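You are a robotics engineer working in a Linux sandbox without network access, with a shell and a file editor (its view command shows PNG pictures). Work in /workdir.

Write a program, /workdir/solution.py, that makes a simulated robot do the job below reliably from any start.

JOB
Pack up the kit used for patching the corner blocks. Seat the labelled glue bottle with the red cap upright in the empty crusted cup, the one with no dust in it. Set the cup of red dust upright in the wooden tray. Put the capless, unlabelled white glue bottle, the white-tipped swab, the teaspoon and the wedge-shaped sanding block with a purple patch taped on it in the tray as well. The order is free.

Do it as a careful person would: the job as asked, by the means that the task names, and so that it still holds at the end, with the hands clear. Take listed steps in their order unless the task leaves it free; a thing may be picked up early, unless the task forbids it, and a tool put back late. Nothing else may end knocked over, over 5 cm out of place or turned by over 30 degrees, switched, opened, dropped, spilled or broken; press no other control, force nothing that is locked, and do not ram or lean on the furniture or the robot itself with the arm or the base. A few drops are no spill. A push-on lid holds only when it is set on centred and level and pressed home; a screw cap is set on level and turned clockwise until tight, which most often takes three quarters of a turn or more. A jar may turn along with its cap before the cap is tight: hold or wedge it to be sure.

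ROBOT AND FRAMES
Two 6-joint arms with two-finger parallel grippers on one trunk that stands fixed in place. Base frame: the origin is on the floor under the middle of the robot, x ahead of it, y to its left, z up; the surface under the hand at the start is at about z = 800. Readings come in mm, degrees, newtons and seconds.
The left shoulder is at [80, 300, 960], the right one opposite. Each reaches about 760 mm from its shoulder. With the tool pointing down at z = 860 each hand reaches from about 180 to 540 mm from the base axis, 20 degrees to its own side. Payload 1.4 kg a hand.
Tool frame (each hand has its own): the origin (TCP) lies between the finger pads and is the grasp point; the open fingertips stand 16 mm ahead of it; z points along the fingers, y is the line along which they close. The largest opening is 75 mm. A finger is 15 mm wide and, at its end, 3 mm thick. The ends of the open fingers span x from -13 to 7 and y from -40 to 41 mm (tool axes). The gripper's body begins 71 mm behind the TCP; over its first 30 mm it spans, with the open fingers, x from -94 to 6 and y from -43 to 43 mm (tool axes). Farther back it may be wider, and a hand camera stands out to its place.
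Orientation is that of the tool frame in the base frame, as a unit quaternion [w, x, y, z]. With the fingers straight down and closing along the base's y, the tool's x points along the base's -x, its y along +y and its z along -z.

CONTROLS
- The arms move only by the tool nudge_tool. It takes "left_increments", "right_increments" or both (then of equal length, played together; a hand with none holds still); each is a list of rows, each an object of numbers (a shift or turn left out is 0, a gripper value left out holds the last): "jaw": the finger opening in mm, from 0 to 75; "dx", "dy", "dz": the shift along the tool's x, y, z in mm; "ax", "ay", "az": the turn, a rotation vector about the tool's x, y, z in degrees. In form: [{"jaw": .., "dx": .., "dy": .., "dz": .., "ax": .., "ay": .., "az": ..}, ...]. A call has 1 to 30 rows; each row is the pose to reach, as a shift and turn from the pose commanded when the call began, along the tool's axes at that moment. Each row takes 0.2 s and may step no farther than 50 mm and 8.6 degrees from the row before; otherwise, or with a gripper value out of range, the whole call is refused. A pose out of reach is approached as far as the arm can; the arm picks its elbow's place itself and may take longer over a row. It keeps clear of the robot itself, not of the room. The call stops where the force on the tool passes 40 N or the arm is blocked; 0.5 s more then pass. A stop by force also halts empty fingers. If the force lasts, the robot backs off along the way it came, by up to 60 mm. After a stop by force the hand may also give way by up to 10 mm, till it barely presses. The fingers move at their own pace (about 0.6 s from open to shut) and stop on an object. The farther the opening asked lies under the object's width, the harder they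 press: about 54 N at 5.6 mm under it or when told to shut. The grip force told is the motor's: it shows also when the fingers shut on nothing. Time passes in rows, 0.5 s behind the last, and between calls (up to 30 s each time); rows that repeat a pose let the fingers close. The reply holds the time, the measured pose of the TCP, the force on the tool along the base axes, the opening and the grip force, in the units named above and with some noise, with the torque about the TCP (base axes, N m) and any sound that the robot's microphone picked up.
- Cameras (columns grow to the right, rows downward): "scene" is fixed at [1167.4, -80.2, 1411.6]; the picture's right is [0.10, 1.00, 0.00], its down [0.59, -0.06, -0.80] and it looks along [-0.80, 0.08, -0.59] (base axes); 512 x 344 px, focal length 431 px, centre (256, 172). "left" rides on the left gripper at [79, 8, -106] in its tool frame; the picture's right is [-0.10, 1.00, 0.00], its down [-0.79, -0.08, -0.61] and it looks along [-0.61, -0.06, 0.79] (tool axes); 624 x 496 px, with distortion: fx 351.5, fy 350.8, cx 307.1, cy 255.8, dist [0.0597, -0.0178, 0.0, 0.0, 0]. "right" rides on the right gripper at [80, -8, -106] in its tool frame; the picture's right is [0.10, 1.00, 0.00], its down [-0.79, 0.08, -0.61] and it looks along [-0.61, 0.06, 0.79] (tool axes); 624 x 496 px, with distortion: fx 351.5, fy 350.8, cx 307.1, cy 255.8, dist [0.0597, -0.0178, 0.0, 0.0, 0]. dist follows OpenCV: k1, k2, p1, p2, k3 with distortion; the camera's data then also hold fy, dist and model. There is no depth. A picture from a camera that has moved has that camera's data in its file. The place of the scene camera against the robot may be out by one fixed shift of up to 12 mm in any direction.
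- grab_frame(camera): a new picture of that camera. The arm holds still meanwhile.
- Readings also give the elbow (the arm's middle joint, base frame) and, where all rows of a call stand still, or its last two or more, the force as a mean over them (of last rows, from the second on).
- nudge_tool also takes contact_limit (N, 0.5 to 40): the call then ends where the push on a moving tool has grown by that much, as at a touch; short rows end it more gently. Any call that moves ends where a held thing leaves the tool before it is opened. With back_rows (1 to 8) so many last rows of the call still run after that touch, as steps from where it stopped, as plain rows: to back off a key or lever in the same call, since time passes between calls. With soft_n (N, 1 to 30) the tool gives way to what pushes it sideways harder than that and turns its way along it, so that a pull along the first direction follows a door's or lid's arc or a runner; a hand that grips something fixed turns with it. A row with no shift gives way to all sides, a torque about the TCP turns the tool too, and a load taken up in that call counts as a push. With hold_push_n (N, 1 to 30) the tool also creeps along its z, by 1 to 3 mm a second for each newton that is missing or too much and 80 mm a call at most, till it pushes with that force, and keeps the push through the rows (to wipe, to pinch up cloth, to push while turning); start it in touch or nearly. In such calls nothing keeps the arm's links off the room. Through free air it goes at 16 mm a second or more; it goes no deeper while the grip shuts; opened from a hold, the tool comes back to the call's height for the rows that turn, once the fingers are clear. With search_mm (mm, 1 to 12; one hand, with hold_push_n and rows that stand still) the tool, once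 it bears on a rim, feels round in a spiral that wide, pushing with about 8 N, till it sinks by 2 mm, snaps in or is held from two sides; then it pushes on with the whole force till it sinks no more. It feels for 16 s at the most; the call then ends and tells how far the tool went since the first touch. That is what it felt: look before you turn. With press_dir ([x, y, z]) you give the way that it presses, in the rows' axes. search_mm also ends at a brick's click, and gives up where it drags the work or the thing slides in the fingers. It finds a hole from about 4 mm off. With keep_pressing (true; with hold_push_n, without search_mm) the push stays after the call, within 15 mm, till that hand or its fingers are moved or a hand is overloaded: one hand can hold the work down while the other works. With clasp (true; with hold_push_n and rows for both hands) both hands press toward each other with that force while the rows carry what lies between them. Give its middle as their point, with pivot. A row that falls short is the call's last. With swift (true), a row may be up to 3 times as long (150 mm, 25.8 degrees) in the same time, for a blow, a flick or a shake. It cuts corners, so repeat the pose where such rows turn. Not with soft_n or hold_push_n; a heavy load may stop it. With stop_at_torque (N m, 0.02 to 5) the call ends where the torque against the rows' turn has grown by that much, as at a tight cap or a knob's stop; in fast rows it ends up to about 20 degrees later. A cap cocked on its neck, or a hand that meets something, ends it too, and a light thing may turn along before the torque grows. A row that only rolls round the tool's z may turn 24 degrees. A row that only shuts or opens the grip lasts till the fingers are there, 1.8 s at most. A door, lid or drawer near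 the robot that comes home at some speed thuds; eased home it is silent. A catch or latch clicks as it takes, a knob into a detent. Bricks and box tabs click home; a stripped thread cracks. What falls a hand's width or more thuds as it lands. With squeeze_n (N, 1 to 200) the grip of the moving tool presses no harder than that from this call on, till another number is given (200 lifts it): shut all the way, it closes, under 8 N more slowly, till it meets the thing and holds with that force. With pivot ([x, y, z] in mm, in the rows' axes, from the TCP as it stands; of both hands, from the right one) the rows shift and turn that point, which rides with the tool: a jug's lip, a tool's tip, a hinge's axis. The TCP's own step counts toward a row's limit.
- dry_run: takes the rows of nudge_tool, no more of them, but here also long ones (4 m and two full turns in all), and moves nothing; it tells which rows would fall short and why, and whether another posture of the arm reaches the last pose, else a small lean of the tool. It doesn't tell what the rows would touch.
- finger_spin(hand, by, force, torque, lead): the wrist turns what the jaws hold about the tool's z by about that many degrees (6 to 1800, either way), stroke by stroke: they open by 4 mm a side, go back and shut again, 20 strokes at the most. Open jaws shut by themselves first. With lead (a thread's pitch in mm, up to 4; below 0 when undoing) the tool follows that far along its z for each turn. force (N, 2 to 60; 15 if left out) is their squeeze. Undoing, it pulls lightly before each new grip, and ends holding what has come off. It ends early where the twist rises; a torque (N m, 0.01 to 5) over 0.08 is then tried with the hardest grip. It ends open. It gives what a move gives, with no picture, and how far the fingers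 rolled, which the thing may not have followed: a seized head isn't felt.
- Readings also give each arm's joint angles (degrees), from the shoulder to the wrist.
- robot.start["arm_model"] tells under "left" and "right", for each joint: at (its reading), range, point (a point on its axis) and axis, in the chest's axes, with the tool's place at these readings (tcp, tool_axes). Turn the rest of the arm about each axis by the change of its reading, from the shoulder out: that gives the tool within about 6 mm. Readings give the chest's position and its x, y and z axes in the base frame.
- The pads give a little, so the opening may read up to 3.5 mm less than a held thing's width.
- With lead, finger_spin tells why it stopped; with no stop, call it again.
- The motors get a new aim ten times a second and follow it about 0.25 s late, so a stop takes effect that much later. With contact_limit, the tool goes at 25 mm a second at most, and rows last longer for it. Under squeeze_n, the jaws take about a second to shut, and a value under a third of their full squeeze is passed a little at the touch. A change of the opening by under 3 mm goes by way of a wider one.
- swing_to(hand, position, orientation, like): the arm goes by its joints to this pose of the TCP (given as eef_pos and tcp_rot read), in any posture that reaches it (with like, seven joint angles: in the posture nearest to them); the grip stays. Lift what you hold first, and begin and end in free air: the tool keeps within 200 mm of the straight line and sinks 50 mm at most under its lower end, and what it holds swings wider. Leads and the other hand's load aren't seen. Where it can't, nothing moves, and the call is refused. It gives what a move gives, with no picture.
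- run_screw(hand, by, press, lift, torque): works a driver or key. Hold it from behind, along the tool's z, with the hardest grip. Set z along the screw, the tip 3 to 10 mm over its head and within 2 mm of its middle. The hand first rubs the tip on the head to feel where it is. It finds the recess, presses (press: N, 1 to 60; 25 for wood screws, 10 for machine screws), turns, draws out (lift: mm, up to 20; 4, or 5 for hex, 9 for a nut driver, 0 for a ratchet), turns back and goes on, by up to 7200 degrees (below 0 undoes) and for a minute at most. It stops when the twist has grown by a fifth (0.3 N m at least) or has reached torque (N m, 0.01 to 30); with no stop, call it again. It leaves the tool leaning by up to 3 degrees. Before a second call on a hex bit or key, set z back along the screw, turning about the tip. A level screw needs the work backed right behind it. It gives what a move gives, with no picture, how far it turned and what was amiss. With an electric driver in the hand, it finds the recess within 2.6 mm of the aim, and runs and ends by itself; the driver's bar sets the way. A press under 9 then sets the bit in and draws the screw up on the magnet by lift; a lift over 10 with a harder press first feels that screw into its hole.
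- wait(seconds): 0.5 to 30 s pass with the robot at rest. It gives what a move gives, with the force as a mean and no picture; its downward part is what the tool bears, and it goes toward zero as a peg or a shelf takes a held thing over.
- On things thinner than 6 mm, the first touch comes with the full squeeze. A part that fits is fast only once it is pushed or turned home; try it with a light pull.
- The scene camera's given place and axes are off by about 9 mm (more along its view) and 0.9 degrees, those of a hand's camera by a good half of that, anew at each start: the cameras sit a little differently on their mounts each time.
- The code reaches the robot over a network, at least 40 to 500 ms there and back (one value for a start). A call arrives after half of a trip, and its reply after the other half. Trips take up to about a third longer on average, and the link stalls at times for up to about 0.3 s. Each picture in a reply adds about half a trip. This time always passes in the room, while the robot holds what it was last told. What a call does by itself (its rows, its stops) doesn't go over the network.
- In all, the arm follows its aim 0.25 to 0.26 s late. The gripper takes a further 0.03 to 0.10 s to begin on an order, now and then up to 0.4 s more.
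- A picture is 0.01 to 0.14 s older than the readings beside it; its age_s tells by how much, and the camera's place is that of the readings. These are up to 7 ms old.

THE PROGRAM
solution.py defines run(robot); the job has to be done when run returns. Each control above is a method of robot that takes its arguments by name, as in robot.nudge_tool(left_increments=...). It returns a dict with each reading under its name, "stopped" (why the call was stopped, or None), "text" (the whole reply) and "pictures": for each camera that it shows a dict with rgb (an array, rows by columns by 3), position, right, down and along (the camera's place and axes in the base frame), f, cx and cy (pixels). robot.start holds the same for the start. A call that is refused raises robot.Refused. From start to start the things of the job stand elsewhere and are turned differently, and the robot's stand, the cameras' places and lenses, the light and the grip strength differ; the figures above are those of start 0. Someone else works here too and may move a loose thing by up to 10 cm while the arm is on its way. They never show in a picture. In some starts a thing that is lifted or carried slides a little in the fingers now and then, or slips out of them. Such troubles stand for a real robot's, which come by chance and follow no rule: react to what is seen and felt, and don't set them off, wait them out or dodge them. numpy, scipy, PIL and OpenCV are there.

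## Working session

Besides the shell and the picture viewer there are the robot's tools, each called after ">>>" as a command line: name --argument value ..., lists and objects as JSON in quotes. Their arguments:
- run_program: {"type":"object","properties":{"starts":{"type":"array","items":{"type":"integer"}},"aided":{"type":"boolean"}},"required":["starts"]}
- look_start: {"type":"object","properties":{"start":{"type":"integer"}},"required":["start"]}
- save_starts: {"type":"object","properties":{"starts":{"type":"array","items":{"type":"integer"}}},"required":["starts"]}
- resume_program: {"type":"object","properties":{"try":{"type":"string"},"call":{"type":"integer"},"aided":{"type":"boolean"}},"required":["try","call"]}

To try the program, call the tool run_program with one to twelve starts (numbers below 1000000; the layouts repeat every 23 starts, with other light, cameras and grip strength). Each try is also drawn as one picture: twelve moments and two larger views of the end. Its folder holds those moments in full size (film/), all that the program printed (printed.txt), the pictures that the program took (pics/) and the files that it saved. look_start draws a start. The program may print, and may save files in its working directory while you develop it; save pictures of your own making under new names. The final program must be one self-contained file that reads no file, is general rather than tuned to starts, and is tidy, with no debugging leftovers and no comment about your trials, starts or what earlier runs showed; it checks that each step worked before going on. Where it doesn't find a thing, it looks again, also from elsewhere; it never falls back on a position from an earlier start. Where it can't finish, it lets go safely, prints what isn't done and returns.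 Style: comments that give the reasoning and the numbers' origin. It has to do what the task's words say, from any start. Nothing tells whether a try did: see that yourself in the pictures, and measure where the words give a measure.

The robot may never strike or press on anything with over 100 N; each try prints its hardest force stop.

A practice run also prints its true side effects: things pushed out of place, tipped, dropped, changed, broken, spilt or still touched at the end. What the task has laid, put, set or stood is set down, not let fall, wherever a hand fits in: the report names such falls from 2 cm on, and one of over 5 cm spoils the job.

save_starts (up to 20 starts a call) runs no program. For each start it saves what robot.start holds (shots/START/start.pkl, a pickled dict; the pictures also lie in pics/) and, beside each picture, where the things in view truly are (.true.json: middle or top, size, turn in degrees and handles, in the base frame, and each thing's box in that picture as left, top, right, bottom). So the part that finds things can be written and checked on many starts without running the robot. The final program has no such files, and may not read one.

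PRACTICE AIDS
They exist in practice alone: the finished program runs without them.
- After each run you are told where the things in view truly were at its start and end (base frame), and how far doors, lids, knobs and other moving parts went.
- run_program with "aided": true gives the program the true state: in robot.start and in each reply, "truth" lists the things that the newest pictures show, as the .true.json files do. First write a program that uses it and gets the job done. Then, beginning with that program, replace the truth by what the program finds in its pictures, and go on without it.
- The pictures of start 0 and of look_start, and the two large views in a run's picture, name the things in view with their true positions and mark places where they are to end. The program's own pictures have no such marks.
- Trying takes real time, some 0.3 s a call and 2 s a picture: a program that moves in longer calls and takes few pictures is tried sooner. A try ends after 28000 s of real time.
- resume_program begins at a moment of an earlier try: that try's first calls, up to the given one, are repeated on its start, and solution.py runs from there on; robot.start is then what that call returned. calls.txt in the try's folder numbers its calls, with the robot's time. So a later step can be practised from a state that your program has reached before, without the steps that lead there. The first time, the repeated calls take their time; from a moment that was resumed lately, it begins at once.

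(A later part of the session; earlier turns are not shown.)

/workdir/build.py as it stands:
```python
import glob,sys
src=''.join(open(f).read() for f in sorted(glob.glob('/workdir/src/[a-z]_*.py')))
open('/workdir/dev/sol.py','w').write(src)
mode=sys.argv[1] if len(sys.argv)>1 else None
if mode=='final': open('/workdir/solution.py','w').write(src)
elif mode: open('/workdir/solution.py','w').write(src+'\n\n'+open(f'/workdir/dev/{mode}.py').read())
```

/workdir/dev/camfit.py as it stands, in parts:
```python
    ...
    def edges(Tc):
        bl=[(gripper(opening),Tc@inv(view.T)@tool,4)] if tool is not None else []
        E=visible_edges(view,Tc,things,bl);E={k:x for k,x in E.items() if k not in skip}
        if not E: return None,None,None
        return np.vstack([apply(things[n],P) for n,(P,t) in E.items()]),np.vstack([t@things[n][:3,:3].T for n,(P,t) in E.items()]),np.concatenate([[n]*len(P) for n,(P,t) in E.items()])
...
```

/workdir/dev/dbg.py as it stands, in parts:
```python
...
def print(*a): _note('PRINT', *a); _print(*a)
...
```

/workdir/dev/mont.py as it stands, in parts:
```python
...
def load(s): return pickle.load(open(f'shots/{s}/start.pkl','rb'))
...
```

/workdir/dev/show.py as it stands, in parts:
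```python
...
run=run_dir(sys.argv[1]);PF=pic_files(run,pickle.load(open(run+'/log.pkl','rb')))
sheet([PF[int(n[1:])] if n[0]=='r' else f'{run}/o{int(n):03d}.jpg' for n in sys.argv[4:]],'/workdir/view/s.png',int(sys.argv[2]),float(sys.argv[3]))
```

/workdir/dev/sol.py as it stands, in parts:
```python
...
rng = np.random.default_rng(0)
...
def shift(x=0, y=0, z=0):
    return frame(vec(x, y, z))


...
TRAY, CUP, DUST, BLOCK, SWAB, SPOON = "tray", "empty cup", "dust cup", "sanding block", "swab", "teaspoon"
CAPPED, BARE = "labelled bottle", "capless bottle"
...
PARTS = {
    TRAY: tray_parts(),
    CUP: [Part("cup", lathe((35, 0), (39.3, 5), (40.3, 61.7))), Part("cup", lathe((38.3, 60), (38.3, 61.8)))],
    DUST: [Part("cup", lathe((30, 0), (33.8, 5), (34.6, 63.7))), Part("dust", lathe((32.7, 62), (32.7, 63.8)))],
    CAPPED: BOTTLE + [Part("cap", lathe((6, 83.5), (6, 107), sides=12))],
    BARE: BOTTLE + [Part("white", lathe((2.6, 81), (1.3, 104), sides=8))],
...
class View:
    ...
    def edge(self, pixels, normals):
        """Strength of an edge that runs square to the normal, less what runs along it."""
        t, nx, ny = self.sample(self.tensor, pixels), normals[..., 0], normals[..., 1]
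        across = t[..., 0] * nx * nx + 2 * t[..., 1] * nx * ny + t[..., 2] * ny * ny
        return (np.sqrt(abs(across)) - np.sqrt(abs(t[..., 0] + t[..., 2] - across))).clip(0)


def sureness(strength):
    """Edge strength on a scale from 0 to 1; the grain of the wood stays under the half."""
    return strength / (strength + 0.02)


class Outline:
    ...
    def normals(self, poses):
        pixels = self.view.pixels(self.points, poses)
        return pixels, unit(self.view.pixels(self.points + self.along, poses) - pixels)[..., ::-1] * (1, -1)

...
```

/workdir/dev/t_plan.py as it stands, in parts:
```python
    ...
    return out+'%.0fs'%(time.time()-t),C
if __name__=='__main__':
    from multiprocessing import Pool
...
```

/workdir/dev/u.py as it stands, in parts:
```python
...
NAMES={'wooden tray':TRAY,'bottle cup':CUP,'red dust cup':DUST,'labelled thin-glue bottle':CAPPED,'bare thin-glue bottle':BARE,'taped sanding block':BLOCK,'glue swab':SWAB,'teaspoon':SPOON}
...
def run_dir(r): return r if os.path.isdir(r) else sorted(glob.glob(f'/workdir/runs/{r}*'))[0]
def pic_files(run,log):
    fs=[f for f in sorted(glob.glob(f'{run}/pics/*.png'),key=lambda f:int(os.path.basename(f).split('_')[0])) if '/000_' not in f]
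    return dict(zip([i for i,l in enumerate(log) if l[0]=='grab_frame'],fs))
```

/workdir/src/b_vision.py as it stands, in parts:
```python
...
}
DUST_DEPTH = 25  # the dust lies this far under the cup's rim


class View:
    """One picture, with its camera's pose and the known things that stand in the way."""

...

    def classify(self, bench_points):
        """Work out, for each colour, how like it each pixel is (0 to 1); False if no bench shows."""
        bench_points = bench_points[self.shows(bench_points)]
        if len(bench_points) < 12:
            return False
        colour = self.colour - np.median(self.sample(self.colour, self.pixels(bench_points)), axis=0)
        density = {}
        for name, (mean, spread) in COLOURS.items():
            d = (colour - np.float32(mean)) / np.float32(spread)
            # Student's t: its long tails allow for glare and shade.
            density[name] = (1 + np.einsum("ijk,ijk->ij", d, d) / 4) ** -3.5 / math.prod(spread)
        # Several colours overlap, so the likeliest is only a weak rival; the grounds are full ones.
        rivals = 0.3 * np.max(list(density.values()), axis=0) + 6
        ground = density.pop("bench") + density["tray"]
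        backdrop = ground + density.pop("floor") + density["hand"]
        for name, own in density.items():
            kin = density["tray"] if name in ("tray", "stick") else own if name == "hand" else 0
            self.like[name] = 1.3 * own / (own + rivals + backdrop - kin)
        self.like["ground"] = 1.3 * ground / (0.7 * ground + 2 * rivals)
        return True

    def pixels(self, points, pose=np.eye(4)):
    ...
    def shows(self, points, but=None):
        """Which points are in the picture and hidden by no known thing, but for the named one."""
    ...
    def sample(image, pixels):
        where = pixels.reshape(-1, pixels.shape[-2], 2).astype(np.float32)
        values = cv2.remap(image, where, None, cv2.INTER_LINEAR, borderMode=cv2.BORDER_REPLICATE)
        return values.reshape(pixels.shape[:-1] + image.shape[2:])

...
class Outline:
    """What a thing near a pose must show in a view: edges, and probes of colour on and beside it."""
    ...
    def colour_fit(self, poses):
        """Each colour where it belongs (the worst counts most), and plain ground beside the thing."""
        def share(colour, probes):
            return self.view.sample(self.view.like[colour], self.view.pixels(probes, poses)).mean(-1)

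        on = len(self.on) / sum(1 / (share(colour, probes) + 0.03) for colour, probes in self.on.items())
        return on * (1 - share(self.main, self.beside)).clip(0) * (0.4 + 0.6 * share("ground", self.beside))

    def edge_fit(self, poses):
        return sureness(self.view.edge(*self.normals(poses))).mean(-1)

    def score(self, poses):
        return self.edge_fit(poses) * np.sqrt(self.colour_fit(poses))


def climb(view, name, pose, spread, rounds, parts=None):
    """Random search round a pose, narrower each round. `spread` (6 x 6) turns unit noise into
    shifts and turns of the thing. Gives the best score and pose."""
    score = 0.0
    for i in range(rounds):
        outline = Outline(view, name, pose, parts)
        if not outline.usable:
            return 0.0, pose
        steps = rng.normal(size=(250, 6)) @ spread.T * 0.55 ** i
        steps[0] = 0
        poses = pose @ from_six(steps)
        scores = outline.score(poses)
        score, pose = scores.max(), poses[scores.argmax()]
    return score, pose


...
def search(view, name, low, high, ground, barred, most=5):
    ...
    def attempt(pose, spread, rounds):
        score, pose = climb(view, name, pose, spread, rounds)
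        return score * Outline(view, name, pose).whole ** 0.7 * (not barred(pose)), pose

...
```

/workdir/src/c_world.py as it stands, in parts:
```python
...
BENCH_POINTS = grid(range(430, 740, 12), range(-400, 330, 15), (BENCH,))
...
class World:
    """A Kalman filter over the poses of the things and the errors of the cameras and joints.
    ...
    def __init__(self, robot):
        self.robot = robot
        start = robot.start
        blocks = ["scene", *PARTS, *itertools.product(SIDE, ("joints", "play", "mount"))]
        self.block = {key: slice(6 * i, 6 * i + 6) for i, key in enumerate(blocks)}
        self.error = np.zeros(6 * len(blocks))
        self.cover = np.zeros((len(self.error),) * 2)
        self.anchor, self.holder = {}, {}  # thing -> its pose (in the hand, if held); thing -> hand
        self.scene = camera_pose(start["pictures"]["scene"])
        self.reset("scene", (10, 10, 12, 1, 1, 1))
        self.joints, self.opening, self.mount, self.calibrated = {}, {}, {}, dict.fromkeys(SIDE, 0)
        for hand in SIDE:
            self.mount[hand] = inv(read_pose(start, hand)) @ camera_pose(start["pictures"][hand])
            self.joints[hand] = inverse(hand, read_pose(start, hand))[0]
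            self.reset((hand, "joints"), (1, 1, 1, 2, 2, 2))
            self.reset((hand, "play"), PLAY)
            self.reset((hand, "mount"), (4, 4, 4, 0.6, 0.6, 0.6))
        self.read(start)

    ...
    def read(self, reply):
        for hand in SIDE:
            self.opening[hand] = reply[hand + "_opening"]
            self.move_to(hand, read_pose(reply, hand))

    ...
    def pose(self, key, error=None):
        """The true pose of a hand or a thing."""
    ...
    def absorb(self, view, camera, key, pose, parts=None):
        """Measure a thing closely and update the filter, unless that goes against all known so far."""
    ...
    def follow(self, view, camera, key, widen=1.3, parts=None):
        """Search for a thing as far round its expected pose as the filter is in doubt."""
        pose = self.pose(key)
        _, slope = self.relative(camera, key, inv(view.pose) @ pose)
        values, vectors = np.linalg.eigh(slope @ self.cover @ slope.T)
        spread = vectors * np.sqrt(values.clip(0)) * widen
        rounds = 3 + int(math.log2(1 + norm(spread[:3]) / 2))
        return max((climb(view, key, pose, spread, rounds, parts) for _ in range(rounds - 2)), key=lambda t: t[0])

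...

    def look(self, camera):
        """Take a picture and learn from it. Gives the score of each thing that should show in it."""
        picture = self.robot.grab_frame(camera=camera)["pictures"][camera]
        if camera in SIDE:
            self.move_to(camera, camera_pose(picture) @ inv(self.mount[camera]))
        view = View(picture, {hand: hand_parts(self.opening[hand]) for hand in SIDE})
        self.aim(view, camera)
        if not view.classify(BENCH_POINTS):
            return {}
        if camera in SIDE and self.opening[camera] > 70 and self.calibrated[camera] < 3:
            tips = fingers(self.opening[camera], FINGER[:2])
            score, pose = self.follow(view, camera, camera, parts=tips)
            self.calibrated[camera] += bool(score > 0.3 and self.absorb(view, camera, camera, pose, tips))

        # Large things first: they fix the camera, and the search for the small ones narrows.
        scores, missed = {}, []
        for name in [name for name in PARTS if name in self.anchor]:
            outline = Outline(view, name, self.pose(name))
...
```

```bash
cd /workdir && python3 - <<'E'
import re
p='src/b_vision.py';s=open(p).read()
s=s.replace('''    def classify(self, bench_points):
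        """Work out, for each colour, how like it each pixel is (0 to 1); False if no bench shows."""
        bench_points = bench_points[self.shows(bench_points)]
        if len(bench_points) < 12:
            return False
        colour = self.colour - np.median(self.sample(self.colour, self.pixels(bench_points)), axis=0)
''','''    def classify(self, bench_colour):
        """Work out, for each colour, how like it each pixel is (0 to 1)."""
        colour = self.colour - np.float32(bench_colour)
''')
s=s.replace('''        self.like["ground"] = 1.3 * ground / (0.7 * ground + 2 * rivals)
        return True
''','''        self.like["ground"] = 1.3 * ground / (0.7 * ground + 2 * rivals)
''')
s=s.replace('''    def score(self, poses):
        return self.edge_fit(poses) * np.sqrt(self.colour_fit(poses))


def climb(view, name, pose, spread, rounds, parts=None):''','''    def score(self, poses, hue):
        return self.edge_fit(poses) * (self.colour_fit(poses) + 0.003) ** hue


def climb(view, name, pose, spread, rounds, hue, parts=None):''')
s=s.replace("scores = outline.score(poses)","scores = outline.score(poses, hue)")
s=s.replace("score, pose = climb(view, name, pose, spread, rounds)\n        return score *","score, pose = climb(view, name, pose, spread, rounds, FINDING)\n        return score *")
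s=s.replace('''DUST_DEPTH = 25  # the dust lies this far under the cup's rim
''','''DUST_DEPTH = 25  # the dust lies this far under the cup's rim
# The weight of colour beside edges in a score. Colour tells things apart, but close to a hand
# its shadow and its mirror image spoil it, so a thing once found is followed mostly by its edges.
FINDING, FOLLOWING = 0.5, 0.2
''')
open(p,'w').write(s)
p='src/c_world.py';s=open(p).read()
s=s.replace("climb(view, key, pose, spread, rounds, parts)","climb(view, key, pose, spread, rounds, FOLLOWING, parts)")
s=s.replace('''    def look(self, camera):
        """Take a picture and learn from it. Gives the score of each thing that should show in it."""
        picture''','''    def snap(self, camera):
        picture''')
s=s.replace('''        if not view.classify(BENCH_POINTS):
            return {}
''','''        # A camera keeps its exposure, so earlier pictures stand in where little bench shows.
        pixels = view.pixels(BENCH_POINTS[view.shows(BENCH_POINTS)])
        if len(pixels) >= 40:
            self.bench[camera].append(np.median(view.sample(view.colour, pixels), axis=0))
        view.classify(np.median(self.bench[camera][-5:] or [np.median(view.colour[-100:], axis=(0, 1))], axis=0))
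        return view

    def look(self, camera):
        """Take a picture and learn from it. Gives the score of each thing that should show in it."""
        view = self.snap(camera)
''')
s=s.replace('''        self.scene = camera_pose''','''        self.bench = {camera: [] for camera in start["pictures"]}  # its colour in each picture so far
        self.scene = camera_pose''')
open(p,'w').write(s)
E
python3 build.py
cat > dev/snaps.py <<'E'
from u import *
import copy
AB={TRAY:'T',CUP:'C',DUST:'D',CAPPED:'L',BARE:'B',BLOCK:'K',SWAB:'W',SPOON:'S'}
class Fake:
    def grab_frame(s,camera): return {'pictures':{camera:s.p}}
def snaps(run,only=None):
    run=run_dir(run);log=pickle.load(open(run+'/log.pkl','rb'));PF=pic_files(run,log);bench={c:[] for c in('scene','left','right')}
    for n,cam,state in pickle.load(open(run+'/snap.pkl','rb')):
        if only and n not in only: continue
        w=World.__new__(World);w.__dict__.update(state);w.robot=Fake();w.__dict__.setdefault('bench',bench)
        w.robot.p=dict(log[n][2]['pictures'][cam],rgb=cv2.imread(PF[n])[:,:,::-1].copy())
        yield n,cam,w,{NAMES[t['name']]:t for t in log[n][2].get('truth') or [] if t['name'] in NAMES and 'centre' in t}
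E
cat > dev/t_decoy.py <<'E'
from snaps import *
def job(run):
    out=[]
    for n,cam,w,tr in snaps(run):
        v=w.snap(cam)
        for name in [x for x in PARTS if x in w.anchor]:
            o=Outline(v,name,w.pose(name))
            if not o.usable or o.share<.15: continue
            def ev(kind):
                o=Outline(v,name,w.pose(name))
                if not o.usable or o.share<.15: return
                s,p=w.follow(v,cam,name);o=Outline(v,name,p)
                if o.usable: out.append((run,n,cam,AB[name],kind,name in w.holder,o.share,len(o.points),float(o.edge_fit(p)),float(o.colour_fit(p))))
                return p
            p=ev(1)
            if name not in w.holder:
                a=w.anchor[name].copy()
                for k in range(2):
                    t=rng.uniform(0,6.3);r=rng.uniform(25,100);w.anchor[name]=shift(r*np.cos(t),r*np.sin(t))@a;ev(0)
                w.anchor[name]=a
            if out and p is not None: w.absorb(v,cam,name,p)
    return out
if __name__=='__main__':
    from multiprocessing import Pool
    R=sum(Pool(2).map(job,sys.argv[1:]),[]);pickle.dump(R,open('dev/decoy.pkl','wb'))
    for k in 'TCDLBKWS':
        for h in (0,.2):
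            T=np.array([r[8]*(r[9]+.003)**h for r in R if r[3]==k and r[4] and r[6]>.3]);D=np.array([r[8]*(r[9]+.003)**h for r in R if r[3]==k and not r[4] and r[6]>.3])
            print(k,h,len(T),np.percentile(T,[0,5,25,50]),'decoy',np.percentile(D,[50,90,97,100]),end='   |   ')
        print()
E
time python3 dev/t_decoy.py 007
```

```text
T 0 22 [0.68 0.7  0.73 0.76] decoy [0.36 0.46 0.61 0.63]   |   T 0.2 22 [0.64 0.65 0.68 0.72] decoy [0.29 0.41 0.56 0.59]   |   
C 0 30 [0.61 0.62 0.67 0.7 ] decoy [0.41 0.63 0.69 0.78]   |   C 0.2 30 [0.49 0.51 0.56 0.58] decoy [0.29 0.45 0.53 0.57]   |   
D 0 25 [0.63 0.64 0.71 0.73] decoy [0.34 0.5  0.55 0.64]   |   D 0.2 25 [0.49 0.54 0.6  0.63] decoy [0.24 0.36 0.43 0.49]   |   
L 0 27 [0.63 0.64 0.68 0.71] decoy [0.31 0.45 0.53 0.64]   |   L 0.2 27 [0.43 0.51 0.56 0.61] decoy [0.16 0.31 0.38 0.46]   |   
B 0 14 [0.55 0.6  0.63 0.66] decoy [0.21 0.35 0.4  0.48]   |   B 0.2 14 [0.38 0.4  0.46 0.56] decoy [0.13 0.21 0.37 0.4 ]   |   
K 0 21 [0.62 0.64 0.67 0.75] decoy [0.22 0.64 0.7  0.74]   |   K 0.2 21 [0.48 0.49 0.6  0.7 ] decoy [0.12 0.51 0.62 0.68]   |   
W 0 13 [0.83 0.84 0.86 0.86] decoy [0.46 0.8  0.85 0.86]   |   W 0.2 13 [0.72 0.72 0.73 0.8 ] decoy [0.22 0.58 0.68 0.72]   |   
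S 0 18 [0.69 0.69 0.71 0.72] decoy [0.27 0.69 0.78 0.78]   |   S 0.2 18 [0.62 0.62 0.63 0.64] decoy [0.16 0.63 0.73 0.73]   |   
real	1m34.632s
user	1m34.265s
sys	0m0.309s
```

```bash
cd /workdir && cat > dev/t_decoy.py <<'E'
from snaps import *
def job(x):
    run,half=x;out=[]
    for i,(n,cam,w,tr) in enumerate(snaps(run)):
        v=w.snap(cam)
        if i%2!=half: continue
        for name in [x for x in PARTS if x in w.anchor]:
            def ev(kind,p0=None):
                o=Outline(v,name,w.pose(name))
                if not o.usable or o.share<.15: return
                s,p=w.follow(v,cam,name);o=Outline(v,name,p)
                if p0 is not None and norm(p[:3,3]-p0[:3,3])<20: return
                if o.usable:
                    px,nr=o.normals(p);off=np.mean([sureness(v.edge(px+k*nr,nr)).mean() for k in(-7,-5,5,7)])
                    out.append((run,n,cam,AB[name],kind,name in w.holder,o.share,len(o.points),float(o.edge_fit(p)),float(o.colour_fit(p)),off,o.pixel,v.pixels(o.points,p)))
                return p
            p=ev(1)
            if p is None: continue
            if name not in w.holder:
                a=w.anchor[name].copy()
                for k in range(3):
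                    t=rng.uniform(0,6.3);r=rng.uniform(25,100);w.anchor[name]=shift(r*np.cos(t),r*np.sin(t))@a;ev(0,p)
                w.anchor[name]=a
            w.absorb(v,cam,name,p)
    return out
if __name__=='__main__':
    from multiprocessing import Pool
    R=sum(Pool(2).map(job,[(r,h) for r in sys.argv[1:] for h in(0,1)]),[]);pickle.dump(R,open('dev/decoy.pkl','wb'))
    for k in 'TCDLBKWS':
        for f in (lambda r:r[8]*(r[9]+.003)**.2,lambda r:(r[8]-.5*r[10])*(r[9]+.003)**.2):
            T=np.array([f(r) for r in R if r[3]==k and r[4] and r[6]>.3]);D=np.array([f(r) for r in R if r[3]==k and not r[4] and r[6]>.3])
            print(k,len(T),np.percentile(T,[0,5,25,50]),'decoy',np.percentile(D,[50,90,97,100]),end='   |   ')
        print()
    D=sorted([r for r in R if not r[4] and r[6]>.3],key=lambda r:-r[8]*(r[9]+.003)**.2)[:12]
    ims=[]
    for r in D:
        run=run_dir(r[0]);im=cv2.imread(pic_files(run,pickle.load(open(run+'/log.pkl','rb')))[r[1]]);im=cv2.copyMakeBorder(im,0,496-im.shape[0],0,624-im.shape[1],0)
        for u in r[12]: cv2.circle(im,(int(u[0]),int(u[1])),2,(0,255,0),-1)
        cv2.putText(im,'%d %s sh%.2f e%.2f c%.2f o%.2f'%(r[1],r[3],r[6],r[8],r[9],r[10]),(5,25),0,.8,(0,255,255),2);ims.append(cv2.resize(im,None,fx=.6,fy=.6,interpolation=cv2.INTER_AREA))
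    cv2.imwrite('view/s.png',np.vstack([np.hstack(ims[i:i+4]) for i in(0,4,8)]))
E
time python3 dev/t_decoy.py 007
```

```text
T 22 [0.64 0.64 0.68 0.73] decoy [0.28 0.42 0.47 0.69]   |   T 22 [0.45 0.46 0.49 0.53] decoy [0.19 0.27 0.32 0.5 ]   |   
C 30 [0.49 0.5  0.55 0.6 ] decoy [0.28 0.49 0.56 0.57]   |   C 30 [0.36 0.38 0.42 0.45] decoy [0.18 0.29 0.37 0.43]   |   
D 25 [0.49 0.54 0.59 0.63] decoy [0.24 0.38 0.44 0.47]   |   D 25 [0.35 0.38 0.44 0.47] decoy [0.15 0.26 0.31 0.34]   |   
L 26 [0.42 0.49 0.56 0.61] decoy [0.14 0.23 0.36 0.56]   |   L 26 [0.32 0.41 0.46 0.51] decoy [0.09 0.17 0.29 0.48]   |   
B 16 [0.38 0.4  0.5  0.56] decoy [0.12 0.19 0.24 0.35]   |   B 16 [0.3  0.31 0.4  0.44] decoy [0.07 0.15 0.19 0.25]   |   
K 21 [0.49 0.51 0.59 0.69] decoy [0.15 0.23 0.34 0.58]   |   K 21 [0.37 0.37 0.44 0.53] decoy [0.09 0.17 0.27 0.47]   |   
W 13 [0.63 0.68 0.72 0.79] decoy [0.11 0.41 0.51 0.69]   |   W 13 [0.42 0.46 0.54 0.58] decoy [0.08 0.27 0.34 0.42]   |   
S 18 [0.61 0.61 0.63 0.65] decoy [0.07 0.21 0.33 0.35]   |   S 18 [0.42 0.42 0.46 0.46] decoy [0.04 0.14 0.21 0.22]   |   
real	1m10.424s
user	2m10.149s
sys	0m0.446s
```

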